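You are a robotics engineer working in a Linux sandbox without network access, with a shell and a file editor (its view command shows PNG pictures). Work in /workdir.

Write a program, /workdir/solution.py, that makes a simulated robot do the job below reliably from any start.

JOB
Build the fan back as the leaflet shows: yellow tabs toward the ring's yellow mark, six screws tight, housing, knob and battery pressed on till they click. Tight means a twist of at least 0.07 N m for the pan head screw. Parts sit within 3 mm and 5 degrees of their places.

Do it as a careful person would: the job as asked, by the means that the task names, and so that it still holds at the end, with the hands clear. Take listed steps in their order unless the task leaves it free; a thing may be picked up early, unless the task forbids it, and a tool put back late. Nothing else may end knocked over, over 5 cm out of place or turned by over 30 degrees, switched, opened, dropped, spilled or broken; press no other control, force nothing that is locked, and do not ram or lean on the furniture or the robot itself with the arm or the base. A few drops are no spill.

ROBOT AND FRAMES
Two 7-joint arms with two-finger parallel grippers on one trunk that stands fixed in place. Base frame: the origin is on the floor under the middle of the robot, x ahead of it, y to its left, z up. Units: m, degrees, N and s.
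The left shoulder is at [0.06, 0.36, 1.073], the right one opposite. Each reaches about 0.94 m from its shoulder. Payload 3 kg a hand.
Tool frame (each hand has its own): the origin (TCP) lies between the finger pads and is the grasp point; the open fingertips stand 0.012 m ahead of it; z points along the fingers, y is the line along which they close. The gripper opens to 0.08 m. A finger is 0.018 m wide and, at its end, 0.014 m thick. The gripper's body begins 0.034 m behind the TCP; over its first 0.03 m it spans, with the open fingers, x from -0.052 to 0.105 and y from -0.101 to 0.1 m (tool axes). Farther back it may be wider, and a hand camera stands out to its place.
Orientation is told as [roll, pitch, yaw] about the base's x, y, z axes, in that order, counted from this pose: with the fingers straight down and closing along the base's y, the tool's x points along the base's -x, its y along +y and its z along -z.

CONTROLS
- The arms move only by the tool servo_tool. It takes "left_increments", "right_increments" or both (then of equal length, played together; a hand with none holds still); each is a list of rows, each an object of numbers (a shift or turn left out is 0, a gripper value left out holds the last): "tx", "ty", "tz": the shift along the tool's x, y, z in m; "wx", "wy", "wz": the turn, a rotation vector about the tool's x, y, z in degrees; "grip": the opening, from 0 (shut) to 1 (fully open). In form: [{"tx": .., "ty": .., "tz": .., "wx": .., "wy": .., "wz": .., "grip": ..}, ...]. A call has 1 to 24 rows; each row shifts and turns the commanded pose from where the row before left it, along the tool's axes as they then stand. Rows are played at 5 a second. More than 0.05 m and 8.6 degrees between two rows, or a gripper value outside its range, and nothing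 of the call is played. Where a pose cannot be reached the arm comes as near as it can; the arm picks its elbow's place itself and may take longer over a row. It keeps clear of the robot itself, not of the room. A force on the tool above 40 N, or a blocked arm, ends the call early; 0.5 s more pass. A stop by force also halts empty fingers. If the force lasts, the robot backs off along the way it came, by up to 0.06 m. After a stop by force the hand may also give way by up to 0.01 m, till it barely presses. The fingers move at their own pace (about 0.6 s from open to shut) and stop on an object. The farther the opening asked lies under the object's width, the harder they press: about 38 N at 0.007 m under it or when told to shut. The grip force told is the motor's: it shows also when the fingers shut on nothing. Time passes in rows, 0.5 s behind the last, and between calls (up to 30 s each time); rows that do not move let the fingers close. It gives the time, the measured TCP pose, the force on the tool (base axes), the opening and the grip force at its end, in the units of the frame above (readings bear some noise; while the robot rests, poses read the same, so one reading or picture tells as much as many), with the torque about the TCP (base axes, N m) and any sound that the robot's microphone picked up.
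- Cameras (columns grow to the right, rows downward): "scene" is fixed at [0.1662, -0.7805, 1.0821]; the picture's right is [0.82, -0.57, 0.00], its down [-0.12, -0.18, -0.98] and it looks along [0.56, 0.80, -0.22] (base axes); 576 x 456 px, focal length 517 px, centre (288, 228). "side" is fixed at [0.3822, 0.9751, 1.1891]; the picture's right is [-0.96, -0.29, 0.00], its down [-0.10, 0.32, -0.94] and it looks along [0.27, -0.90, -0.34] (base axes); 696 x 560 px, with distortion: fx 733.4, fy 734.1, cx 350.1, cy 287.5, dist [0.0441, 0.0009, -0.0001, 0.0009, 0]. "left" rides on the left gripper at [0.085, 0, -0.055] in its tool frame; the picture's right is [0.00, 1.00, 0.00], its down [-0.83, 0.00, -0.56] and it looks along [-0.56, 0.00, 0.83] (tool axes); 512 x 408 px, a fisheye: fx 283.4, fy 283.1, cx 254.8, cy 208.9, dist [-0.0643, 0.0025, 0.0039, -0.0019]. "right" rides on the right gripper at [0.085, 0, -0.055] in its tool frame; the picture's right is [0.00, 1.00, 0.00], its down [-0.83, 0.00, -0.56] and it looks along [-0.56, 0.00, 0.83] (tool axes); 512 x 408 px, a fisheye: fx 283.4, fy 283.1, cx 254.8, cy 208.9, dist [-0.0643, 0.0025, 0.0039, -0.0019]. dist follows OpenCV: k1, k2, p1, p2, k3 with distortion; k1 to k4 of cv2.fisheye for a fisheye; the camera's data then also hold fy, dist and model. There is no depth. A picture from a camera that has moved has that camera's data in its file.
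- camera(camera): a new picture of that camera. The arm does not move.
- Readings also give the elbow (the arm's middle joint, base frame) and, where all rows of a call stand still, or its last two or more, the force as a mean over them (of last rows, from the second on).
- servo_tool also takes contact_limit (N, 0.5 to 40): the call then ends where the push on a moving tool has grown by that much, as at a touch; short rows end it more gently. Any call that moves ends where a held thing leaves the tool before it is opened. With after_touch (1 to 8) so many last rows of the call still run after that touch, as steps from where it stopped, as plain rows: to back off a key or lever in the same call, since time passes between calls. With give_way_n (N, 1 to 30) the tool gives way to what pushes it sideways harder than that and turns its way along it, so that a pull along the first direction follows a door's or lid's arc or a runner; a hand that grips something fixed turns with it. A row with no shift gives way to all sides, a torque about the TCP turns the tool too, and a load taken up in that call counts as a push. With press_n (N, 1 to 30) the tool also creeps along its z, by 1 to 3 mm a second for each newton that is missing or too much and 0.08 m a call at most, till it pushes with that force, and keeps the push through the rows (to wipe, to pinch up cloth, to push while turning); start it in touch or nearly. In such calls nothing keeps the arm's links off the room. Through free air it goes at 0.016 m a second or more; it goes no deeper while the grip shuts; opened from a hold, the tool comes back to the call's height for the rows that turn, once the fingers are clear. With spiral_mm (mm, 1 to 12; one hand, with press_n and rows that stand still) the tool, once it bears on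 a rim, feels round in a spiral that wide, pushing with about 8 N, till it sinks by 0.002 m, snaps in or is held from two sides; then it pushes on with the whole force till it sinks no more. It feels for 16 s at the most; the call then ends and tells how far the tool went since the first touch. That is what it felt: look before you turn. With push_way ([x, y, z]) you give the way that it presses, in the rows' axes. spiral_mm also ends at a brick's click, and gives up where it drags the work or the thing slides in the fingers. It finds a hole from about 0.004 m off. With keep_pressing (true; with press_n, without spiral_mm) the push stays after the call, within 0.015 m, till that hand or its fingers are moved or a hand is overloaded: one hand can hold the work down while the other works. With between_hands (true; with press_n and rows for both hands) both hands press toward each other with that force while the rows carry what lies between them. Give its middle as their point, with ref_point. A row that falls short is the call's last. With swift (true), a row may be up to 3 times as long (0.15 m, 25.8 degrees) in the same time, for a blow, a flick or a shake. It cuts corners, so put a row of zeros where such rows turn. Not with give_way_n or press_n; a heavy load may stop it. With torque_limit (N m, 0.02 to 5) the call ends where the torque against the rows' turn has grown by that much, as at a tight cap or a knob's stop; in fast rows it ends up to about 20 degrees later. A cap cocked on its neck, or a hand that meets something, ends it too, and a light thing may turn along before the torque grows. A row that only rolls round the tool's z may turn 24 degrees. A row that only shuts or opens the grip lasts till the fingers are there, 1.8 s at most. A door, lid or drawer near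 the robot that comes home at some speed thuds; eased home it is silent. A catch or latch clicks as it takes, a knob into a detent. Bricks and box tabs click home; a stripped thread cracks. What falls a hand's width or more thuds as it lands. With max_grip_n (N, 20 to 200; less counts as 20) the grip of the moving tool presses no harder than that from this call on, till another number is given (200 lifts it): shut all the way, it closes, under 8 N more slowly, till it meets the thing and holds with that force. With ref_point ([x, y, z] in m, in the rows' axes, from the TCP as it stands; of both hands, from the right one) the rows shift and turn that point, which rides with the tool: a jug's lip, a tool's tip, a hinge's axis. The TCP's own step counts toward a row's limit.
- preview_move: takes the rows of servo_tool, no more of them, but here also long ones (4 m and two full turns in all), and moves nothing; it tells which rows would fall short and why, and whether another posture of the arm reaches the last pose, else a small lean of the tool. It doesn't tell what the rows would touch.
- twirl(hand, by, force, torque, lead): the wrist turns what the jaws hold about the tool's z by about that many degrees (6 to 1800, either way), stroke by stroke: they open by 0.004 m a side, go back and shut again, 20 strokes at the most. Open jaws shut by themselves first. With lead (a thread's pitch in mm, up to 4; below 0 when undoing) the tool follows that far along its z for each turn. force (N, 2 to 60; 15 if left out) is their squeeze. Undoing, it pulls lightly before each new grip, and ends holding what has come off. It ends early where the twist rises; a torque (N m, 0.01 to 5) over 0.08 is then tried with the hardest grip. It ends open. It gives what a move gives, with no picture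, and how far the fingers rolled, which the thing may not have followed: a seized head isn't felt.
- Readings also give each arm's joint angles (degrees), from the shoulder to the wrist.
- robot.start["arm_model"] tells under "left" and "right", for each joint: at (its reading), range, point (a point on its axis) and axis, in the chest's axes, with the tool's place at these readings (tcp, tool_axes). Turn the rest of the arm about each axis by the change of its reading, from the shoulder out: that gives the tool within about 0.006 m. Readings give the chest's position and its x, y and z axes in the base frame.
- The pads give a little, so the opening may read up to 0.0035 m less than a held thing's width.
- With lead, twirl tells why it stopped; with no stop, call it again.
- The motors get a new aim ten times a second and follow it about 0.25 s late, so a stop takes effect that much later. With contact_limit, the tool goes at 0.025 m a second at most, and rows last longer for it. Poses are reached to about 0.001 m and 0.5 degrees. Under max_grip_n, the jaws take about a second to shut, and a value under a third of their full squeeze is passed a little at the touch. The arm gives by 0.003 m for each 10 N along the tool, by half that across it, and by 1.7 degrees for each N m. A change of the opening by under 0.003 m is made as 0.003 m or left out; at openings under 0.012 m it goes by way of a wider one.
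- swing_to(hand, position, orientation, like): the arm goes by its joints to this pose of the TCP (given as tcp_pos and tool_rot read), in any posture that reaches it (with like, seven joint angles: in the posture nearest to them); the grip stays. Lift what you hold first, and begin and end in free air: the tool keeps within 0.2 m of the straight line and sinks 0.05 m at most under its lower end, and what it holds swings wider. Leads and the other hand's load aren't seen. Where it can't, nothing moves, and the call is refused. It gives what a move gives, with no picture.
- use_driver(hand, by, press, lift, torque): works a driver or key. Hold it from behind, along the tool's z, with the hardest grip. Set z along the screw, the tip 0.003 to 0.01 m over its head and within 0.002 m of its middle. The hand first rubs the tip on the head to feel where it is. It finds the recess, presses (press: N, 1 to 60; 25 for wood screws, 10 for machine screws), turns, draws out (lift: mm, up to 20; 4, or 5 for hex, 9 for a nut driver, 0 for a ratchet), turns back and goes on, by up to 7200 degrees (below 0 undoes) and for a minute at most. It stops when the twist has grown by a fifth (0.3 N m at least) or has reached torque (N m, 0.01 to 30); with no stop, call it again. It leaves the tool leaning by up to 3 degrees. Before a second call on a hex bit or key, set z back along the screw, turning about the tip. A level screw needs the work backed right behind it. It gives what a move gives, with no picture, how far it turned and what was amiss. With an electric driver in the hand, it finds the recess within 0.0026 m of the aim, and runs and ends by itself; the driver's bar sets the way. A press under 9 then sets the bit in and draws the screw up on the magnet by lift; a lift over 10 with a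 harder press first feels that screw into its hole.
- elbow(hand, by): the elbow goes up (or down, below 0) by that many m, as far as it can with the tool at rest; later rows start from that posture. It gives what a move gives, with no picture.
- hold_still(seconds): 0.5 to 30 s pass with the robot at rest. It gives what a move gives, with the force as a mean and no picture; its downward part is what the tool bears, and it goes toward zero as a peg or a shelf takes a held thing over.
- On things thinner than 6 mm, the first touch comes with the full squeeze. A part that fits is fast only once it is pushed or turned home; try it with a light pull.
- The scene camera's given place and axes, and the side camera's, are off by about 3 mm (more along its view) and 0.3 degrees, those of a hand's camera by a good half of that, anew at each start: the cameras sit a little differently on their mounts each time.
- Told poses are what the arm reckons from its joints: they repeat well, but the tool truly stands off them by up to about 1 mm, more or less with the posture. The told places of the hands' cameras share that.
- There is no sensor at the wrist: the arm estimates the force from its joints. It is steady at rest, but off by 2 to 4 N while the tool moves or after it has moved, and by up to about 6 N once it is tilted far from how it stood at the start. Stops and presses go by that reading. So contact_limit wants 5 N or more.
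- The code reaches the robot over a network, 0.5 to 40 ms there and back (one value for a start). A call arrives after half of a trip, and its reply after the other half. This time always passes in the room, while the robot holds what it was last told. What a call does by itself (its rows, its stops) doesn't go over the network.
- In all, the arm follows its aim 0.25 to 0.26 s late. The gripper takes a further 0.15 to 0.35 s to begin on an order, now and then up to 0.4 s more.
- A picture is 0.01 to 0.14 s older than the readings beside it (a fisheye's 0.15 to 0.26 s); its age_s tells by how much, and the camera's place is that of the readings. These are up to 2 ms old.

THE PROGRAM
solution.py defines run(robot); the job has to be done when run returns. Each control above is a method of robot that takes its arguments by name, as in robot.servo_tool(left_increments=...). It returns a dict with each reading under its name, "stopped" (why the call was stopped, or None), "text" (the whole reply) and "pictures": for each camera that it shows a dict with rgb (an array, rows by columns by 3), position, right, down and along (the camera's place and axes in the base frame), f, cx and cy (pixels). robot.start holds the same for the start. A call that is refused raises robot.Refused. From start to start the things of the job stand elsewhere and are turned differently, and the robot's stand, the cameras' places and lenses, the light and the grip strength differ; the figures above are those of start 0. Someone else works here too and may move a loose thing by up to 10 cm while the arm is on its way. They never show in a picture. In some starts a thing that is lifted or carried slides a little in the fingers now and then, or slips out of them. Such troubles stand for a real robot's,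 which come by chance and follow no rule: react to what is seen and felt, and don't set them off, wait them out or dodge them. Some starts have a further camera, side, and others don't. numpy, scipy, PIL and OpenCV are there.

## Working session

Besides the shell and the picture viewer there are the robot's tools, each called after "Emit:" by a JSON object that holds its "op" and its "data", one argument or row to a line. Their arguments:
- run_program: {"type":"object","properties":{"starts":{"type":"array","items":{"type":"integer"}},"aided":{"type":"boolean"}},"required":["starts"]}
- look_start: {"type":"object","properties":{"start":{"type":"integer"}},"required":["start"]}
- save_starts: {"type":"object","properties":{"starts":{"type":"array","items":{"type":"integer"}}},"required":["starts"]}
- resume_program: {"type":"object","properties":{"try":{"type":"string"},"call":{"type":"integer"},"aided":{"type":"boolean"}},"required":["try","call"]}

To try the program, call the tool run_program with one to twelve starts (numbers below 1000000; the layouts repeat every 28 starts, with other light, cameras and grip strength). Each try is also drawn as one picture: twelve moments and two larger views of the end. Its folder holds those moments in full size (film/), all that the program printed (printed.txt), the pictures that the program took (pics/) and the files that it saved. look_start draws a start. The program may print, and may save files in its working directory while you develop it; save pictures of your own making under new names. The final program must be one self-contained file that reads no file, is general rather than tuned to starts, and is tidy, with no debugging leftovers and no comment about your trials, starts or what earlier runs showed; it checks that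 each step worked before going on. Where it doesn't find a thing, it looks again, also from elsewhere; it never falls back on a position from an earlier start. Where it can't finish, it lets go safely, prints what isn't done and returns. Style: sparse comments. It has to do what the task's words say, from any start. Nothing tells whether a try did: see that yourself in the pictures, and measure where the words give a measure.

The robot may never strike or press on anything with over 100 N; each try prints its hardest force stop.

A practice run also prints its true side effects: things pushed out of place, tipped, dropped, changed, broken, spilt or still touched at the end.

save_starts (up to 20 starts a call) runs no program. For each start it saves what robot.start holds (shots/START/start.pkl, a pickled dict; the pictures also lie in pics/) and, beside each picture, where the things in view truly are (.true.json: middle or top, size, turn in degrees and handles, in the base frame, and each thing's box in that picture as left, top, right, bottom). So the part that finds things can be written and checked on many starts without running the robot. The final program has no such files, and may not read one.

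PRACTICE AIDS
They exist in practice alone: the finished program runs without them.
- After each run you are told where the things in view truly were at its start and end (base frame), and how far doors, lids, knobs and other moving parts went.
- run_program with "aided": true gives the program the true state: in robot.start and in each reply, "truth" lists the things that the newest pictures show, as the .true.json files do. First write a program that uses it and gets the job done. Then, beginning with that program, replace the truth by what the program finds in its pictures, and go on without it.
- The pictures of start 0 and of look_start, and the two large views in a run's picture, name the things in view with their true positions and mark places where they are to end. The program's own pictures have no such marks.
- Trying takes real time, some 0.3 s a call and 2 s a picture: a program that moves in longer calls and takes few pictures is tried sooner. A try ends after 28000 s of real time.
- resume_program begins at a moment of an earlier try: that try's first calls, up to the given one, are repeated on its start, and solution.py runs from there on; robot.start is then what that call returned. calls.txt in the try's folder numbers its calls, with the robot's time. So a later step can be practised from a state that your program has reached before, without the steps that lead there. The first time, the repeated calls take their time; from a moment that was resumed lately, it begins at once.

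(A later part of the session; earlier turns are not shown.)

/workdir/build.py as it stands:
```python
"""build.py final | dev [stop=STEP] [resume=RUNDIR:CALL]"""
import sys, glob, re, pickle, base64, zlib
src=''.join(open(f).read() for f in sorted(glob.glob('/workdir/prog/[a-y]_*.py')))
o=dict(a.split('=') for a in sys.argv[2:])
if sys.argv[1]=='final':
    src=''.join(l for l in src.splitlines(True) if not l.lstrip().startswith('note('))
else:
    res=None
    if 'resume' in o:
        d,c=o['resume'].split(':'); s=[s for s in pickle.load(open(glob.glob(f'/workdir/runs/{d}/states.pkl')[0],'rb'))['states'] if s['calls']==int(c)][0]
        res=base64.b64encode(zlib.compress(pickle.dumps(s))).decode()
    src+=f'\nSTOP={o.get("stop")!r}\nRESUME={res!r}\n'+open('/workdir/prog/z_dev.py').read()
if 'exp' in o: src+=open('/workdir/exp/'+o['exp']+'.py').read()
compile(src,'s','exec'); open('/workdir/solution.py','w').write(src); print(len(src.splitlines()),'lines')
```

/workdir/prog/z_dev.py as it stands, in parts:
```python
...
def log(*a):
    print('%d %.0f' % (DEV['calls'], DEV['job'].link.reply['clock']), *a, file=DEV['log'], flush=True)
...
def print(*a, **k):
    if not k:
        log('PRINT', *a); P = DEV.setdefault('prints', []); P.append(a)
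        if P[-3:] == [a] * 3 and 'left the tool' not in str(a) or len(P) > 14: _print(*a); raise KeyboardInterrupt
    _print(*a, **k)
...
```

```bash
cd /workdir && cat prog/f_job.py | tail -n +301
```

```text
            if hand.slide(shifted(hand.aim, way * 0.035), 0.002, 6):
                hand.aim = hand.pose
            hand.lift(0.03)
            screw.put(shifted(screw.pose, way * 0.014))
            if not self.observe(screw, hand.aim) or self.takings(screw, others)[0].cost < 4:
                break
        self.return_driver()
        self.take_stock()

    def way_out(self, screw, relief):
        """Where to set the driver's tip behind a screw, and the way to the nearest spot that is easy to reach."""
        neck = apply(screw.pose, (0, 0, 0.011)) * (1, 1, 0) + UP * (top_of(self.support_of(screw)) + 0.001)
        ways, distances = any_yaw(np.eye(4))[:, :3, 0], np.arange(-0.01, 0.15, 0.005)
        paths = neck + ways[:, None] * distances[:, None]
        free = np.cumprod(relief.gaps(paths[:, :, None])[1] > 0, 1)[:, 6::4]
        tools = np.array([pinch((0, 0, 0), yaw, pitch) for yaw in range(0, 360, 45) for pitch in (0, 30)])
        tools = np.array([shifted(tools, spot) for spot in paths[:, 6::4].reshape(-1, 3)]).reshape(-1, 4, 4)
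        costs = np.min([relief.rate(hand, tools, 0.025) for hand in self.hands.values()], 0)
        costs = costs.reshape(*free.shape, -1).min(2)
        way = ways[np.argmin((np.minimum(costs, 9) + distances[6::4] * 30 + 20 * (1 - free)).min(1))]
        return neck - way * 0.01, way

    def insert(self, screw, base, seat, depth):
        goal, rim, slack = base.pose @ seat, depth, 0.001 + depth / 7
        for height in self.dabs(screw, goal, 0.0007, depth + 0.0025, 45):
            rim = max(rim, min(height, depth + 0.002))
            if slack < height < rim - 0.0012:
                self.feel_in(screw, goal, 5, 1.5)
                height = self.sink(screw, goal, 0.0045)
            if height < -0.004 and base.kind == 'guard':
                raise Setback('the screw went down beside its hole')
            if height < slack:
                return self.let_go(screw, shifted(goal, UP * (depth - STANDING_DEPTH)), base)

    def hole_seats(self, hole):
        return any_yaw(pose(hole - UP * 0.007))

    def seat_screw(self, hole, via):
        """Puts a screw into the hole. If it is far from the block, the hands pass it on in the hole `via`."""
        guard, seats = self['guard'], self.hole_seats(hole)
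        if hole in self.seated:
            return
        self.stand_screw_ahead()
        if via and via not in self.seated:
            self.seat_screw(via, None)
        elif not via and not self.ready_screws():
            if not self.loose_screws():
                raise Setback('a screw is not to be seen')
            self.rake(self.loose_screws()[0])
            self.stand_screw()
        if via and self.direct(self.seated[via], guard.pose @ seats).hand is None:
            return
        screw = self.fetch([self.seated[via]] if via else self.ready_screws(), guard.pose @ seats)
        seat = seats[self.choose(screw, guard.pose @ seats)]
        self.sight_hole(hole, self.look(apply(guard.pose, hole), guard.pose @ seat @ inverse(screw.local), 0.16))
        self.insert(screw, guard, seat, 0.007)

    def ready_screws(self):
        return [screw for screw in self.screws if screw.carrier is self['block']]

    @property
    def seated(self):
        return {hole: screw for hole in RING_HOLES + HANDLE_HOLES for screw in self.screws
                if screw.carrier is self['guard'] and length(screw.local[:2, 3] - hole[:2]) < 0.01}

    def driver_goals(self, guard_pose, hole):
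        return any_yaw(pose(apply(guard_pose, hole) + UP * 0.005))

    def within_reach(self, holes, guard_pose):
        """The holes that can be served with the guard in that pose: the cost, and the hole to pass the screw on in."""
        guard, driver = self['guard'], self['driver']
        actual, guard.local = guard.local, inverse(guard.carrier.pose) @ guard_pose
        relief, guard.local = Relief(self.all_but(driver, *self.screws)), actual
        sources = np.array([self['block'].pose @ pose((0, 0, 0.012)),
                            *(guard_pose @ pose(hole - UP * STANDING_DEPTH) for hole in holes)])
        seating = np.array([[plan.cost for plan in self.plan(sources, guard_pose @ self.hole_seats(hole),
                                                             GRASPS['standing screw'], relief)] for hole in holes])
        seating[:, 1:] += seating[:, 0] + 1.5
        driving = [self.plan(driver.pose[None], self.driver_goals(guard_pose, hole), GRASPS['driver'], relief)[0].cost
                   for hole in holes]
        note('reach', yaw_of(guard_pose), seating.min(1), driving)
        return {hole: (costs.min() + cost, [None, *holes][costs.argmin()])
                for hole, costs, cost in zip(holes, seating, driving) if costs.min() < 10 and cost < 6}

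    def fasten(self, holes):
        for _ in range(8):
            holes = [hole for hole in holes if hole not in self.tight]
            if not holes:
                return
            near = self.attempt(self.present, holes)
            for hole in sorted(near, key=lambda hole: near[hole] is None):
                self.attempt(self.seat_screw, hole, near[hole])
            for hole in near:
                self.attempt(self.tighten, hole)
            self.attempt(self.return_driver)
        raise GiveUp('a screw does not stay in its hole')

    def tighten(self, hole):
        driver, guard = self['driver'], self['guard']
        if hole not in self.seated:
            return
        if driver.carrier is not None and self.placing_costs(driver, self.driver_goals(guard.pose, hole)).min() > 4:
            self.return_driver()
        if driver.carrier is None:
            self.fetch([driver], self.driver_goals(guard.pose, hole))
        hand, choice = self.hand, self.choose(driver, self.driver_goals(guard.pose, hole))
        self.bring(driver, self.driver_goals(guard.pose, hole)[choice], 0.016)
        view = hand.picture()
        self.sight_load(view)
        self.sight_hole(hole, view)
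        head = self.find_recess(self.seated[hole], self.driver_goals(guard.pose, hole)[choice])
        clicked = any('click' in hand.press(14, 8)['text'] for _ in range(5) if driver.place[2] > head - 0.0088)
        note('driven', driver, self.driver_goals(guard.pose, hole)[choice])
        home = driver.place[2] < apply(guard.pose, hole)[2] + 0.005 or driver.place[2] < head - 0.006
        askew = (apply(guard.pose, hole) - driver.place) * (1, 1, 0)
        if clicked and length(askew) > 0.003:
            driver.put(shifted(driver.pose, askew * 0.8), hand)
        self.draw_out()
        if not (clicked and home):
            raise Setback('the screw is not tight')
        self.seated[hole].local = pose(hole - UP * TIGHT_DEPTH)
        self.tight.add(hole)
        self['ring'].put(guard.pose @ inverse(SEATS['guard'][1]), guard)

    def sight_hole(self, hole, view):
        """Corrects the fan's pose from the view, most closely at that hole."""
        guard, handle = self['guard'], self['handle']
        seen = self.update(guard, view)
        solids = guard.solids + [solid.moved(handle.local) for solid in handle.solids if handle.carrier is guard]
        others = [thing for thing in self.all_but(handle) if thing is not guard]
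        frame, score = fit(solids, guard.pose, [view], sliding(0.0025), others, hole, 0.03)
        note('update', guard, view, frame, score, others)
        if score > 0.55:
            guard.put(frame, guard.carrier)
        elif not seen:
            raise Setback('a screw hole is not to be seen')

    def find_recess(self, screw, goal):
        """Dabs at a screw's head until the bit sinks into the recess; tells the height of the head."""
        hand, driver = self.hand, self['driver']
        places = plane_points(goal[:3, 3], (0.012, 0.012), 0.0005, 0)[..., :2].reshape(-1, 2)
        hand.follow(shifted(goal @ inverse(driver.local), UP * 0.012))
        target, dabs = goal[:2, 3] + 0.003 * hand.aim[:2, 1], []
        tip = driver.place
        for _ in range(24):
            hand.follow(shifted(hand.aim, np.append(target - tip[:2], 0)))
            touched = hand.probe((goal @ inverse(driver.local))[2, 3] - 0.0035, 0.0015, 5)
            tip = driver.place
            note('dab', np.round((tip - goal[:3, 3]) * 1000, 1), touched)
            dabs.append((tip[:2], tip[2] if touched else 0))
            head, odds = max(BENCH, *(height for _, height in dabs)), np.exp(-length(places - goal[:2, 3]) / 0.0012)
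            if head < goal[2, 3] - 0.002:
                if len(dabs) == 6:
                    self.screws.remove(screw)
                    raise Setback('there is no screw in the hole')
                head = goal[2, 3] + 0.0047
            elif 0.0011 < head - dabs[-1][1] < 0.0043:
                return head
            for place, height in dabs:
                nearest, farthest = [(1.3, 5.6), (0, 1.3), (5, 99)][np.digitize(head - height, (0.0011, 0.0043))]
                odds[np.abs(length(places - place) * 2000 - nearest - farthest) > farthest - nearest] *= 0.03
            target = places[ndimage.gaussian_filter(odds.reshape(49, 49), 1.5).argmax()]
            hand.lift(max(head, goal[2, 3] + 0.005) + 0.004 - tip[2])
        raise Setback('the bit did not find the recess')

    def draw_out(self):
        """Turns the bit back to the middle of its play before lifting it, or else it would take the fan along."""
        hand, tip, down = self.hand, self['driver'].place, self.hand.pose[2, 3]
        for _ in range(4):
            hand.lift(0.006)
            hand.follow(swivelled(hand.aim, tip, UP * 10))
            before = hand.picture()
            hand.follow(*(shifted(swivelled(hand.aim, tip, UP * (step % 2 * 2)), UP * 0.0025 * step)
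                          for step in range(1, 9)))
            if not rose_with_bit(before, hand.picture()):
                return
            hand.probe(down - 0.002)
            hand.press(14)
        raise GiveUp('the bit sticks in a screw')

    def return_driver(self):
        driver, goal = self['driver'], self['stand'].pose @ DRIVER_SEAT
        if driver.carrier is not None:
            next(height for height in self.dabs(driver, goal, 0.002, 0.068, 24) if height < 0.022)
            self.let_go(driver, goal)

    # The fan and its parts

    def fan_pose(self, yaw):
        return self['jig'].pose @ flat((0, 0, 0.012), yaw) @ SEATS['guard'][1]

    def nearest_yaw(self):
        return min(FAN_YAWS, key=lambda yaw: angle_between(self.fan_pose(yaw), self['guard'].pose))

    def present(self, holes):
        """Turns the fan in its jig if that brings more of the holes within reach; tells which are."""
        near = self.within_reach(holes, self['guard'].pose)
        if self.tight and sum(cost < 7 for cost, _ in near.values()) < len(holes):
            reached = {yaw: self.within_reach(holes, self.fan_pose(yaw)).values() for yaw in FAN_YAWS}
            self.turn_fan(max(FAN_YAWS, key=lambda yaw: sum(30 - cost for cost, _ in reached[yaw])))
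            near = self.within_reach(holes, self['guard'].pose)
        if not near:
            raise GiveUp('a screw hole is out of reach')
        limit = 7 if len(near) == len(holes) and max(cost for cost, _ in near.values()) < 7 else 4
        easiest = sorted(near, key=lambda hole: near[hole][0])[:2]
        return {hole: via for hole, (cost, via) in near.items() if cost < limit or hole in easiest}

    def turn_fan(self, yaw):
        guard, goal = self['guard'], self.fan_pose(yaw)
        if angle_between(goal, guard.pose) > 20 or guard.carrier is None:
            choices = [grasp for grasp in GRASPS['guard'] if 'handle' not in self.mounted or grasp.before[0, 0] > 0.5]
            plan = self.plan(guard.pose[None], goal[None], choices, Relief(self.all_but(guard)))[0]
            note('plan', guard, plan, True)
            if plan.hand is None or not self.pick_up(guard, plan):
                raise Setback('no grasp suits the fan')
            self.lower_fan(yaw)

    def lower_fan(self, yaw):
        guard, goal = self['guard'], self.fan_pose(yaw)
        self.nestle(guard, goal, 0.022)
        self.let_go(guard, goal, self['jig'])
        self.observe(guard, self.hand.aim)

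    def nestle(self, thing, goal, lift):
        for height in self.dabs(thing, goal, 0.0022, lift, 12):
            if height > 0.0018:
                self.feel_in(thing, goal, 6, 3)
                height = self.sink(thing, goal)
            if height < 0.0018:
                return

    def mount(self, name):
        part, base, seat = self[name], self[SEATS[name][0]], SEATS[name][1]
        seats = any_yaw(seat) if name == 'knob' else seat[None]
        if name == 'guard':
            self.sight_ring()
        self.fetch([part], base.pose @ seats)
        seat = seats[self.choose(part, base.pose @ seats)]
        if name != 'guard':
            tool = base.pose @ seat @ inverse(part.local)
            self.update(base, self.look(tool[:3, 3], tool, 0.13))
        goal = base.pose @ seat
        if name in ('guard', 'handle'):
            self.nestle(part, goal, 0.012)
        else:
            self.snap_on(part, goal)
        self.let_go(part, goal, self['jig'] if name == 'guard' else base)
        seen = self.observe(part, flat(self.hand.aim[:3, 3], tool_angles(self.hand.aim)[2]) @ pose(axes=FINGERS_DOWN))
        if name != 'guard':
            part.local = seat
        if not seen and name in ('guard', 'handle'):
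            part.put(part.pose)
            raise Setback(f'the {name} did not stay in its place')
        self.mounted.add(name)

    def snap_on(self, part, goal):
        self.bring(part, goal, 0.019 if part.kind == 'housing' else 0.012)
        self.link.sounds = ''
        self.sink(part, goal, 0)
        for _ in range(4):
            if (part.pose - goal)[2, 3] > 0.004:
                self.feel_in(part, goal, 28, 4)
            else:
                self.hand.press(30, 10)
            self.hand.ease()
            note('felt', part, goal)
            if 'snap' in self.link.sounds:
                return
        raise Setback(f'the {part.kind} did not click')


def run(robot):
    job = Job(robot)
    try:
        job.build()
    except Exception as reason:
        note('error', traceback.format_exc()[-900:])
        print(f'Stopped: {reason}. Not done: {", ".join(job.left_to_do())}.')
    job.withdraw()
```

```bash
cd /workdir && ./lg 049_start233 880 1560 | cut -c1-130
```

```text
887 brought [.1 -.4 16.3] F [-1 2 -4] w 42 [-.4 2.5 .2] ax [.01 -.01 -7539.7] [0 -30 0]
889 held driver v68 .76 moved 0 [-6.9 .8 .3] 3.3 [6.5 1.6 -.2] ax [.01 -.01 -7539.7]
889 see guard v68 .63 [-.4 -3.3 0] -1.3 err [.1 2 0] yaw .1 
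889 see guard v68 .70 [-.3 0 0] 0 err [.4 2 0] yaw .1 
892 dab [-.2 4 4.5] True
895 dab [.1 -.6 1.5] True
898 ! heard: click
898 driven [.6 1.3 -2.6] F [-1 1 10] [-.25 -.03 .65] w 42 [-.2 2.1 .1] ax [0 -.01 -10041] 
905 likeness .15 .87
905 STEP return_driver ()
911 brought [.5 -.1 68.4] F [0 3 -3] w 42 [.3 1.8 -.4] ax [0 0 -10041] [0 -30 0]
913 sunk [1.2 .1 -.2] F [-1 3 2] w 42 [-.3 1.6 .2] ax [.01 0 -10041] 
915 STEP present ([(-.07 -.045 .0723) (-.07 .045 .0723)],)
915 reach 43.9 [0 0] [0 0]
915 STEP mount ('handle',)
915 plan handle [899.7 -203.9 750] right 5.5 detour [-2 -21 9]
921 see handle v71 .72 [-.6 -2.1 0] -.2 err [1.9 2 0] yaw -.5 
930 gripped w 11.6 z .4 err [1.7 -.5 -.2] yaw -2.3 
933 held handle v72 .62 moved 0 [-1.9 -.7 .4] .5 err [3.9 .1 -1.2] yaw -2.3 
941 brought [.2 0 8.1] F [0 1 -1] w 11.6 err [1.1 -.5 -1.1] yaw -1.8 [-2 -21 -30]
942 sunk [.5 0 .7] F [-1 1 0] w 11.6 err [.8 -.5 -.7] yaw -1.8 
944 plan handle [873.8 -215.6 750] right 2.6 direct [0 -22 -30]
949 see handle v73 .71 [-1.1 -1.7 0] -2 err [2.2 1.2 0] 
956 gripped w 12 z 0 err [1.4 .2 -.1] yaw -.1 tilt 1
959 held handle v74 .61 moved 0 [-1.8 0 .9] 1.3 err [3 -.9 -.9] yaw -.1 tilt 1
968 see guard v75 .63 [.8 -.6 0] -1.7 err [-.3 .6 0] yaw -.1 
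975 brought [.6 -.5 12.1] F [1 1 -1] w 12 err [-1.5 2.7 -.1] yaw -.1 tilt 1 [0 -22 132]
976 sunk [.2 -.3 1.6] F [0 0 1] w 12 err [-1.2 2.7 .4] yaw -.3 tilt 1 
983 see handle v76 .68 [.6 -.7 0] .2 err [-1.6 2 0] yaw -.4 
983 STEP present ([(-.07 -.045 .0723) (-.07 .045 .0723)],)
983 reach 42.1 [.7 .7] [0 0]
983 STEP seat_screw ((-.07 -.045 .0723) None)
983 plan standing screw [658.9 -206.8 762] right .8 direct [0 0 29]
988 see block v77 .70 [.8 .3 0] .2 
988 see screw v77 .98 [0 0 0] .4 err [.4 1.5 0] [.79 .84 .79 .98]
996 gripped w 8 z -.2 err [-.1 1.4 .2] tilt 5
1006 see guard v78 .55 [0 .3 0] -.2 err [-.3 .3 0] yaw .1 
1006 see guard v78 .73 [-.7 -.8 0] 0 err [.4 1.1 0] yaw .1 
1009 brought [.1 .3 9.1] F [0 2 1] w 8 err [.4 0 -.4] tilt 4 [0 0 -153]
1010 sunk [.8 .2 7] F [0 1 0] w 8 err [-.3 .1 .7] tilt 5 
1012 sunk [-.6 -.2 7.3] F [0 1 1] w 8 err [.1 .5 .4] tilt 6 
1014 sunk [.7 -.4 7.1] F [-1 1 0] w 8 err [-.2 .7 .6] tilt 7 
1016 sunk [-1.1 .5 7.1] F [0 2 0] w 8 err [-.4 .8 .6] tilt 7 
1018 sunk [.6 1.2 7] F [1 1 -1] w 8 err [-.1 .1 .7] tilt 8 
1020 sunk [-.8 -1.8 7.3] F [0 2 0] w 8 err [-.7 .1 .4] tilt 8 
1022 sunk [.5 -1 7.2] F [0 2 0] w 8 err [0 .3 .5] tilt 9 
1024 sunk [.2 .8 7.1] F [1 1 0] w 8 err [-.7 .5 .6] tilt 9 
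1026 sunk [-2.4 -.8 7.1] F [0 1 0] w 8 err [-.1 .1 .6] tilt 9 
1028 sunk [-.2 1.5 7.2] F [1 1 0] w 8 err [-.3 .8 .5] tilt 9 
1030 sunk [1.3 0 7] F [1 1 1] w 8 err [-.8 .3 .7] tilt 9 
1032 sunk [-1.1 -.2 7] F [-1 1 -1] w 8 err [-.4 .5 .7] tilt 9 
1034 sunk [1.6 -1.8 7.1] F [-1 3 1] w 8 err [-.1 .1 .6] tilt 9 
1036 sunk [2 1.2 6.6] F [1 1 0] w 8 err [-.5 .1 .1] tilt 11 
1038 sunk [.5 -1.9 7.1] F [0 2 0] w 8 err [-1 .2 .6] tilt 12 
1040 sunk [-1.6 1.2 7.1] F [1 1 0] w 8 err [-.9 .1 .6] tilt 12 
1042 sunk [1.8 -.3 6.8] F [0 0 1] w 8 err [-1.3 -.4 .9] tilt 12 
1044 sunk [.1 -1.1 7.2] F [2 2 1] w 8 err [-.6 .4 .5] tilt 12 
1046 sunk [.8 2.1 7] F [0 1 0] w 8 err [-1.3 .2 .7] tilt 12 
1048 sunk [-1.7 -.8 7.1] F [2 1 0] w 8 err [-.8 .1 .6] tilt 13 
1050 sunk [-2.6 -.3 7.2] F [1 2 0] w 8 err [-.9 .6 .5] tilt 13 
1052 sunk [-1 3.1 7.1] F [0 0 0] w 8 err [-.5 .2 .6] tilt 13 
1054 sunk [-1 1.3 7] F [1 1 1] w 8 err [-1.5 0 .7] tilt 14 
1056 sunk [.2 .2 6.9] F [-1 0 0] w 8 err [-1.7 .1 .8] tilt 16 
1058 sunk [3.3 .5 6.5] F [0 2 0] w 8 err [-1.8 -.2 .2] tilt 17 
1060 sunk [2.3 -1.2 7] F [0 0 -1] w 8 err [-1.8 -.5 .7] tilt 17 
1062 sunk [-2.3 -1.7 6.7] F [1 0 0] w 8 err [-1.2 0 1] tilt 18 
1064 sunk [.3 -3.3 6.7] F [1 1 0] w 8 err [-1.8 -.4 1] tilt 19 
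1066 sunk [-2.7 1.3 6.8] F [0 1 0] w 8 err [-1.8 0 .9] tilt 21 
1068 sunk [.1 2.1 6.3] F [-2 0 0] w 8 err [-1.6 -.8 1.4] tilt 21 
1070 sunk [-1.1 -2.4 6.5] F [1 1 1] w 8 err [-2.4 -.3 1.2] tilt 22 
1072 sunk [-1.7 2.2 6.4] F [1 1 1] w 8 err [-1.8 -.9 1.3] tilt 23 
1074 sunk [2 2.4 6.2] F [0 2 1] w 8 err [-2.5 -1.1 1.5] tilt 23 
1076 sunk [-2 .8 6.3] F [1 2 0] w 8 err [-2.5 -.5 1.4] tilt 24 
1078 sunk [1.3 -2.8 6] F [0 2 2] w 8 err [-2.8 -.9 1.7] tilt 27 
1079 felt [6.2 -1.9 -1] F [1 0 0] w 8 err [-5.8 -1.8 4.7] tilt 64 
1080 sunk [6.4 -1.2 -1.7] F [0 0 5] w 8 err [-5 -2.5 5.4] tilt 67 
1082 STEP seat_screw ((-.07 .045 .0723) None)
1082 plan standing screw [689.6 -206.5 762] right .7 direct [0 0 45]
1091 see block v79 .71 [.2 0 0] 0 
1091 see screw v79 .97 [0 0 0] .1 err [.2 1.5 0] [.81 .83 .8 .97]
1096 gripped w 8 z .2 err [0 1.6 -.2] tilt 4
1106 see guard v80 .55 [-1.8 2.1 0] 1 err [1.2 -1.1 0] yaw .1 
1106 see guard v80 .72 [-1.9 -.1 0] 0 err [3.1 -.9 0] yaw .1 
1110 brought [-.5 -.1 9.9] F [1 1 0] w 8 err [.5 -.1 -.2] tilt 3 [0 0 -137]
1111 sunk [-.2 .3 7.7] F [1 2 0] w 8 err [.2 .5 0] tilt 3 
1113 sunk [.9 0 7.8] F [0 2 1] w 8 err [.1 -.2 -.1] tilt 3 
1115 sunk [-.6 -.8 7.6] F [0 0 1] w 8 err [-.4 .6 .1] tilt 3 
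1117 sunk [.1 -1.3 7.7] F [-1 1 2] w 8 err [-.1 .1 0] tilt 3 
1119 sunk [.8 1.5 5] F [1 1 1] w 8 err [.2 .3 -.3] tilt 3 
1120 felt [2.1 -.8 -2] F [1 1 1] w 8 err [1 1.5 -.3] 
1121 sunk [2.1 -.8 -2.1] F [0 0 4] w 8 err [1 1.5 -.2] 
1123 STEP tighten ((-.07 -.045 .0723),)
1123 plan driver [829.2 -333.7 756] right 0 direct [0 -30 0]
1133 see stand v81 .76 [0 0 0] -.1 
1138 gripped w 42 z -.1 [1.4 1 .1] ax [.01 0 -10063.2]
1150 brought [-.2 0 15.8] F [0 2 -4] w 42 [.9 .7 -.1] ax [.01 0 -10063.2] [0 -30 0]
1152 held driver v82 .75 moved 0 [-3.7 -1 .2] 2.6 [4.4 2 .1] ax [.01 0 -10063.2]
1152 see guard v82 .60 [2.5 -2.3 0] .5 err [.6 2.3 0] yaw -.4 
1152 see guard v82 .72 [.9 -.1 0] 0 err [-.3 2.4 0] yaw -.4 
1155 dab [-.3 3.1 1.4] True
1158 dab [.7 -.4 -4.3] False
1161 dab [.3 .3 -3.2] False
1164 dab [-5 2.5 .5] True
1167 dab [-2.9 5.4 1 ] True
1170 dab [-3.2 3.6 .6] True
1173 dab [-1.4 6.1 .8] True
1176 dab [-5.1 4.5 -3.1] False
1179 dab [1.7 5.9 -3.3] False
1182 dab [-1.4 .7 -3.3] False
1185 dab [-4.4 5.2 -3.4] False
1188 dab [1.1 6 -3.6] False
1191 dab [-.3 .6 -3.3] False
1194 dab [-5.8 4.8 -4.1] False
1197 dab [2 6.5 -4.1] False
1200 dab [.4 .9 -4.2] False
1203 dab [-5.3 5.4 -3.6] False
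1206 dab [-6.4 -1.1 -3.4] False
1209 dab [-.7 .7 -4.1] False
1212 dab [-2.1 10.3 -4 ] False
1215 dab [-4.9 4.8 -4 ] False
1218 dab [1.4 6 -4.2] False
1221 dab [-7 .7 -4.3] False
1224 dab [-2.2 -5.7 .4] True
1225 PRINT tighten: the bit did not find the recess
1232 brought [.2 -.1 67.4] F [-1 2 -4] w 42 [.5 .8 -.4] ax [.01 0 -10096] [0 -30 0]
1233 sunk [-.3 .1 .1] F [-1 2 -4] w 42 [1.1 .6 -.1] ax [.02 0 -10096] 
1254 swung off [-9 0 9 0 -1 0 1] 1.1
1277 STEP tighten ((-.07 -.045 .0723),)
1277 plan driver [829.3 -333.7 756] right 0 direct [0 -30 0]
1284 see stand v91 .77 [.4 0 0] .2 
1289 gripped w 42 z 0 [.4 .3 0] ax [.01 0 -10096]
1295 brought [-.2 -.1 15.9] F [-1 2 -3] w 42 [-.2 .3 -.2] ax [.02 0 -10096] [0 -30 0]
1297 held driver v92 .72 moved 0 [-6.3 -1.8 .4] 3.5 [6.1 1.8 -.9] ax [.02 0 -10096]
1297 see guard v92 .64 [-.8 -.2 0] -.1 err [.5 2.6 0] yaw -.3 
1297 see guard v92 .70 [.2 -.1 0] 0 err [.2 2.7 0] yaw -.3 
1300 dab [0 2.8 -3.3] False
1303 dab [-.5 -3.3 .5] True
1306 dab [1.3 -2.8 -4.3] False
1309 dab [-2.5 -.7 -3.2] False
1312 dab [-3.3 -6 -3.8] False
1315 dab [2.6 -3.1 -3.7] False
1318 dab [-4.8 -.9 -3.9] False
1321 dab [2.6 -7.6 -3.1] False
1324 dab [4.4 1.7 -3.7] False
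1327 dab [-4.2 5.3 -3 ] False
1330 dab [-3.5 -5.9 -4 ] False
1333 dab [2.1 6.6 -4.1] False
1336 dab [9.8 -1.8 -3.7] False
1339 dab [-4.7 -.3 -3.5] False
1342 dab [-10 1.8 -4.3] False
1345 dab [2.7 -8.5 -4 ] False
1348 dab [8.5 6.3 -3.9] False
1351 dab [-8.4 -4.6 3.9] True
1354 dab [-7.6 -5.5 3.9] True
1357 dab [-10.2 -4.3 3.7] True
1360 dab [-9 -5.1 3.7] True
1363 dab [-6.9 -8.4 3.7] True
1366 dab [-9.3 -6.7 4.1] True
1369 dab [-8.6 -8.6 3.8] True
1370 PRINT tighten: the bit did not find the recess
1376 brought [-.5 .2 68.2] F [0 2 -3] w 42 [2 .6 -.2] ax [.01 0 -10156.2] [0 -30 1]
1378 sunk [-1 -.2 .1] F [-3 2 4] w 42 [1.5 .9 -.1] ax [.02 0 -10156.2] 
1386 swung off [-6 0 6 0 -1 0 0] .6
1403 swung off [-10 0 10 0 -1 0 1] .7
1422 STEP tighten ((-.07 -.045 .0723),)
1422 plan driver [829.5 -333.8 756] right 0 direct [0 -30 0]
1429 see stand v101 .76 [0 -.1 0] -.2 
1437 gripped w 42 z -.3 [-1.1 0 .3] ax [.02 0 -10181.3]
1448 brought [.7 -1.1 15.9] F [-1 2 -4] w 42 [-1.4 .6 -.2] ax [.01 .01 -10181.3] [0 -30 0]
1450 held driver v102 .73 moved 0 [-8.1 -1.2 .5] 4.2 [6.7 2 -.7] ax [.02 .01 -10181.3]
1450 see guard v102 .63 [-.5 -.6 0] .2 err [.7 2.4 0] yaw -.5 
1450 see guard v102 .75 [.3 0 0] 0 err [.4 2.4 0] yaw -.5 
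1453 dab [-.3 2.9 -3.3] False
1456 dab [1.3 -2.6 -3.6] False
1459 dab [-5.2 -.7 -3.6] False
1462 dab [5.7 1.7 -2.8] False
1465 dab [-2.8 -6.6 -2.3] True
1468 dab [-.6 3.1 -3.4] False
1468 PRINT tighten: there is no screw in the hole
1475 brought [-.2 0 67.8] F [0 1 -3] w 42 [-.4 .8 .2] ax [.02 0 -10181.3] [0 -30 0]
1477 sunk [.3 .3 -.2] F [-1 2 2] w 42 [-.9 .5 .2] ax [.02 0 -10181.3] 
1521 STEP tighten ((-.07 -.045 .0723),)
1521 STEP tighten ((-.07 .045 .0723),)
1521 plan driver [829.6 -333.8 756] right 0 direct [0 -30 0]
1528 see stand v111 .76 [-.2 .1 0] .2 [.89 .8 .62]
1533 gripped w 42 z -.3 [-.4 .5 .3] ax [.02 0 -10181.3]
1543 brought [.2 -.1 15.8] F [-1 1 -2] w 42 [-1 1 -.1] ax [.02 -.01 -10181.3] [0 -30 0]
1545 held driver v112 .73 moved 0 [-4.5 -1.5 .3] 3.2 [3.6 2.3 -.4] ax [.02 -.01 -10181.3]
1545 see guard v112 .62 [-.3 1 0] -.5 err [.7 1.5 0] yaw .1 
1545 see guard v112 .68 [-.1 1.1 0] 0 err [.8 .4 0] yaw .1 
1548 dab [.3 3.2 3.6] True
1551 dab [1.3 .5 1 ] True
1554 ! heard: click
1554 driven [1.3 1.4 -3.5] F [-1 2 11] [-.15 -.38 .6] w 42 [-.5 .8 .2] ax [.01 -.01 -12674] 
```

```bash
cd /workdir && ./lg 049_start247 800 930 | cut -c1-130; echo ...; ./lg 049_start247 1440 1560 | cut -c1-130
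```

```text
805 see block v81 .63 [.6 .5 0] -.6 
807 ! stopped in row 19 (right hand): the held thing left the tool
807 PRINT stand_screw_ahead: stopped in row 19 (right hand): the held thing left the tool
831 swung off [-10 0 10 0 0 0 0] .2
837 swung off [9 0 -9 0 1 0 0] .6
851 STEP stand_screw_ahead ()
851 plan lying screw [596.8 -126.3 771.8] right 3.8 detour [-1 -2 27]
857 see block v90 .62 [-.6 -.6 0] .9 [.75 .71 .63]
857 see screw v90 .78 [.8 -2.8 0] 2.5 err [-.4 .8 -.5] tilt 79 [.74 .78 .47]
866 gripped w 9.3 z .1 err [.2 2.7 -3] tilt 8
870 PRINT stand_screw_ahead: the screw is stuck
896 swung off [8 0 -8 0 1 0 -1] .5
910 STEP stand_screw_ahead ()
910 plan inverted screw [600.4 -103.2 788] right 4.7 detour [3 1 35]
916 see block v99 .67 [.1 .1 0] -.1 [.75 .74 .69 .52]
916 see screw v99 .76 [-10.6 -10.8 -16.2] -134.4 err [0 .7 -.5] tilt 80 [.76 .6 .63]
916 plan lying screw [589.8 -114 771.8] right 3.3 detour [1 -7 -166]
927 gripped w 8.9 z -.6 err [3.5 0 .6] tilt 78
...
1440 gripped w 11.7 z .1 err [2.1 .2 .2] yaw .1 tilt 1
1443 held handle v141 .67 moved 0 [-.5 -1.7 1.6] 2.1 err [2.1 1.3 -1] yaw .1 tilt 2
1450 brought [-.1 0 8] F [-1 -1 0] w 11.7 err [-1 1.7 -2] yaw 1.1 tilt 4 [15 -12 87]
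1451 sunk [.1 -.3 1] F [-2 -1 0] w 11.7 err [-1.2 2 -1] yaw 1.1 
1453 plan handle [465 -136.6 750] right 0 direct [0 0 90]
1457 see handle v142 .67 [.5 .5 0] .7 err [-1.5 1.1 0] yaw .3 
1463 gripped w 11.8 z -.7 err [-.5 1.5 .7] yaw .4 tilt 1
1466 held handle v143 .59 moved 0 [1 -.1 .7] 1.5 err [-.8 1.4 .5] yaw .4 tilt 1
1473 see guard v144 .58 [-1 .3 0] .9 err [-.1 .7 0] yaw .2 
1476 brought [-.1 .1 12.3] F [-2 0 0] w 11.8 err [.7 .7 .7] yaw .4 tilt 1 [0 0 0]
1477 sunk [-.3 .3 -1.2] F [-2 0 1] w 11.8 err [.9 .3 1.2] yaw .4 
1484 see handle v145 .61 [-.7 -.1 0] .1 err [1.3 .8 0] yaw .1 
1484 STEP present ([(-.07 -.045 .0723) (-.07 .045 .0723)],)
1484 reach -90.2 [.7 1] [0 0]
1484 STEP seat_screw ((-.07 -.045 .0723) None)
1484 plan standing screw [590.7 -135.8 762] right .8 direct [0 0 90]
1490 see block v146 .73 [.2 -.2 0] -.1 
1490 see screw v146 .97 [0 0 0] .1 err [-.8 1 0] [.79 .81 .79 .97]
1495 ! stopped in row 1 (right hand): the force on the tool passed its limit at 40 N 
1495 PRINT seat_screw: stopped in row 1 (right hand): the force on the tool passed its limit at 40 N 
1535 STEP seat_screw ((-.07 -.045 .0723) None)
1535 plan standing screw [590.8 -136 762] right .8 direct [0 0 90]
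1540 see block v155 .72 [-.1 .3 0] .1 
1540 see screw v155 .96 [0 0 0] -.1 err [-.8 .6 0] [.79 .81 .78 .96]
1545 gripped w 7.8 z .3 err [-.8 .8 -.3] tilt 5
1551 see guard v156 .48 [.5 -1.2 0] -.6 err [-.6 2 0] yaw .8 
1551 see guard v156 .68 [-1.9 2.8 0] 0 err [1.3 -.9 0] yaw .8 
1554 brought [-.5 -.1 9.4] F [-2 -1 0] w 7.8 err [-1.2 .6 .3] tilt 5 [0 0 89]
1555 sunk [-.3 -.1 7.6] F [0 0 0] w 7.8 err [-.4 .6 .1] tilt 5 
1557 sunk [1.3 .9 7.7] F [-2 -1 -1] w 7.8 err [-1 .6 0] tilt 5 
1559 sunk [.9 -.7 7.4] F [-3 0 0] w 7.8 err [-.6 .2 .3] tilt 5 
```

```bash
cd /workdir && cat > t52.py <<'E'
import glob,re,numpy as np,collections
rows=[];N=[]
for f in sorted(glob.glob('runs/04[0489]_*/log.txt')):
    step=None;prev=None;n=0
    for l in open(f):
        w=l.split()
        if 'STEP' in l:
            if n: N.append((n,f[5:17],step))
            step=l.split('STEP')[1].strip()[:32];n=0
        if step and 'screw' in step and len(w)>2 and w[2] in('sunk','felt'):
            p=eval(re.search(r'\[.*?\]',l).group()); t=re.search(r'tilt (\S+)',l); t=t and t.group(1)
            if w[2]=='felt' and prev: rows.append((round(float(np.hypot(p[0]-prev[0],p[1]-prev[1])),1),prev[2],p[2],t,n,f[5:17],w[0],step))
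            n+=w[2]=='sunk';prev=p
print(len(rows))
for r in sorted(rows,reverse=True)[:22]: print(r)
print([r for r in rows if r[3] not in (None,'None') and float(r[3])>12])
print(len(N),sorted(N,reverse=True)[:16])
E
python3 t52.py
```

```text
80
(5.0, 6.0, -1.0, '64', 35, '049_start233', '1079', 'seat_screw ((-0.07, -0.045, 0.07')
(4.2, 5.2, -1.2, '3', 1, '040_start152', '525', 'seat_screw ((0.0919, -0.0919, 0.')
(2.8, 2.4, -2.3, '2', 9, '040_start156', '1255', 'seat_screw ((-0.07, -0.045, 0.07')
(2.7, 4.4, -2.2, '0', 6, '044_start181', '1254', 'seat_screw ((-0.07, 0.045, 0.072')
(2.6, 6.4, -0.5, '22', 43, '040_start149', '1188', 'seat_screw ((-0.07, -0.045, 0.07')
(2.6, 6.0, -1.4, '0', 3, '044_start175', '549', 'seat_screw ((-0.0919, -0.0919, 0')
(2.6, 5.6, -1.7, '0', 8, '044_start193', '725', 'seat_screw ((-0.0919, 0.0919, 0.')
(2.6, 5.2, -2.3, '0', 2, '049_start240', '706', 'seat_screw ((-0.0919, 0.0919, 0.')
(2.6, 5.0, -2.0, '0', 5, '049_start233', '1120', 'seat_screw ((-0.07, 0.045, 0.072')
(2.6, 4.9, -2.4, '0', 4, '048_start196', '700', 'seat_screw ((0.0919, -0.0919, 0.')
(2.5, 6.0, -1.5, '0', 3, '044_start175', '789', 'seat_screw ((-0.0919, 0.0919, 0.')
(2.5, 5.2, -0.8, '0', 1, '044_start195', '629', 'seat_screw ((0.0919, -0.0919, 0.')
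(2.4, 5.5, -2.1, '0', 6, '040_start142', '530', 'seat_screw ((0.0919, 0.0919, 0.0')
(2.3, 5.4, -1.2, '0', 1, '040_start143', '714', 'seat_screw ((0.0919, 0.0919, 0.0')
(2.3, 5.3, -1.8, '0', 1, '044_start176', '1106', 'seat_screw ((0.0919, 0.0919, 0.0')
(2.2, 5.7, -1.1, '0', 1, '040_start161', '707', 'seat_screw ((0.0919, -0.0919, 0.')
(2.2, 5.2, -1.9, '0', 1, '048_start219', '741', 'seat_screw ((0.0919, 0.0919, 0.0')
(2.2, 4.5, -2.6, '0', 4, '048_start197', '904', 'seat_screw ((-0.07, -0.045, 0.07')
(2.1, 5.5, -1.5, '0', 1, '049_start233', '655', 'seat_screw ((0.0919, -0.0919, 0.')
(2.1, 4.6, -2.5, '0', 2, '048_start202', '1073', 'seat_screw ((-0.07, 0.045, 0.072')
(2.0, 5.1, -1.8, '0', 1, '048_start208', '897', 'seat_screw ((-0.0919, 0.0919, 0.')
(1.9, 5.8, -1.3, '0', 6, '044_start175', '588', 'seat_screw ((-0.0919, -0.0919, 0')
[(2.6, 6.4, -0.5, '22', 43, '040_start149', '1188', 'seat_screw ((-0.07, -0.045, 0.07'), (1.4, 3.1, -1.0, '48', 26, '044_start176', '619', 'stand_screw_ahead ()'), (5.0, 6.0, -1.0, '64', 35, '049_start233', '1079', 'seat_screw ((-0.07, -0.045, 0.07')]
589 [(45, '049_start244', 'stand_screw_ahead ()'), (44, '040_start149', 'seat_screw ((-0.07, -0.045, 0.07'), (36, '049_start233', 'seat_screw ((-0.07, -0.045, 0.07'), (30, '049_start247', 'seat_screw ((-0.0919, -0.0919, 0'), (27, '044_start176', 'stand_screw_ahead ()'), (27, '040_start156', 'stand_screw_ahead ()'), (26, '049_start243', 'stand_screw_ahead ()'), (22, '040_start160', 'stand_screw_ahead ()'), (21, '049_start243', 'stand_screw_ahead ()'), (18, '049_start232', 'stand_screw_ahead ()'), (17, '048_start214', 'stand_screw_ahead ()'), (16, '048_start198', 'stand_screw_ahead ()'), (16, '044_start195', 'seat_screw ((-0.0919, 0.0919, 0.'), (15, '049_start247', 'stand_screw_ahead ()'), (15, '049_start244',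 'seat_screw ((-0.07, -0.045, 0.07'), (15, '048_start211', 'stand_screw_ahead ()')]
```

View /workdir/runs/049_start245/film.png

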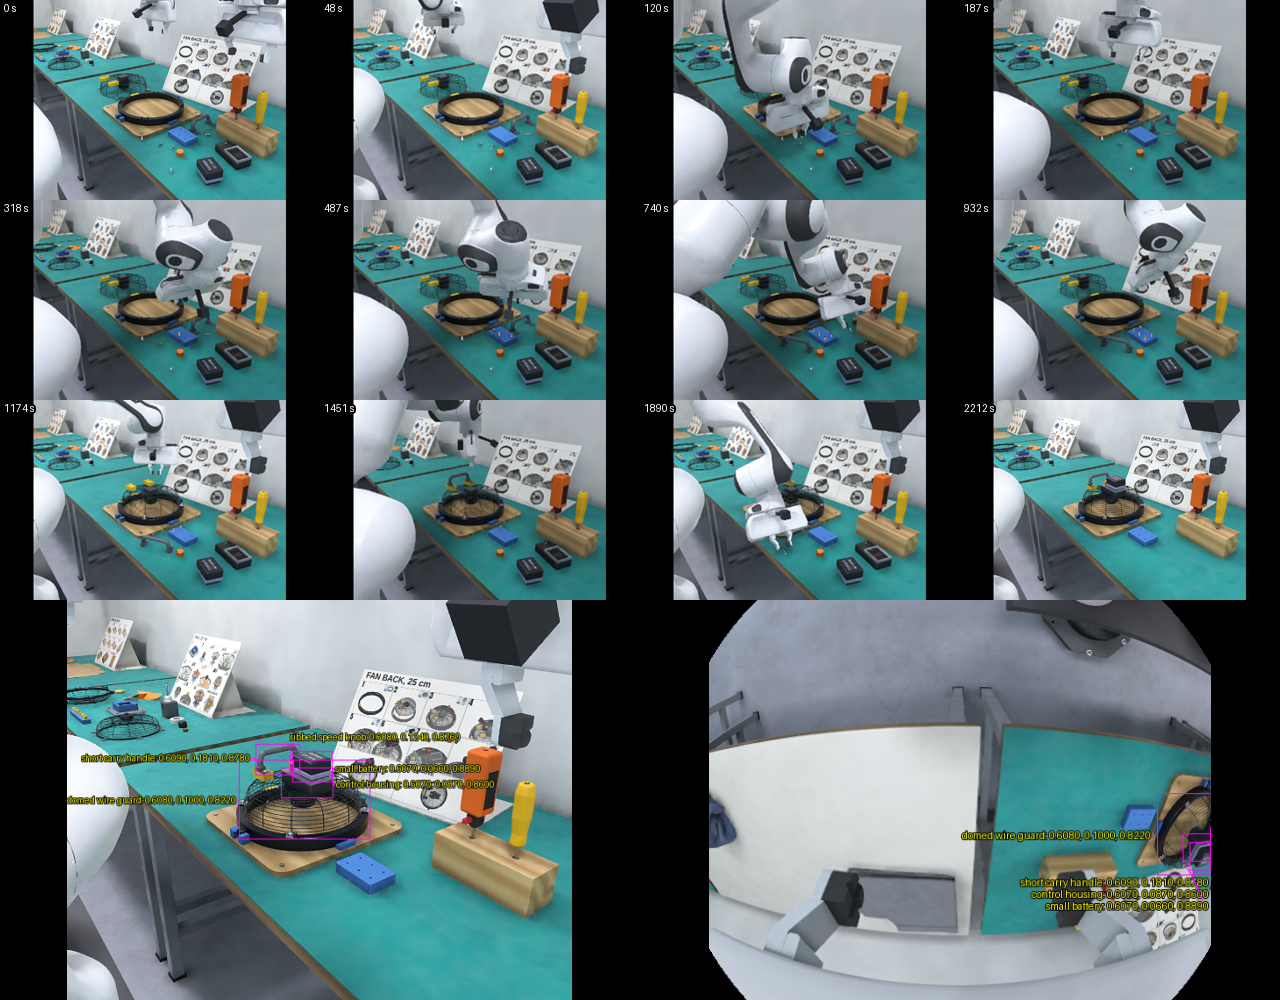

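```bash
cd /workdir && python3 build.py final && python3 lint.py; cp solution.py keep/solution_050.py; grep -n "truth\|note(\|open(\|pickle\|traceback" solution.py
```

```text
2186 lines
unused in module {'MARGINS', 'LIFTS', 'CELL', 'CORNER', 'GIVE', 'SIZE'}
unused def __getitem__
undefined set()
long Counter()
```

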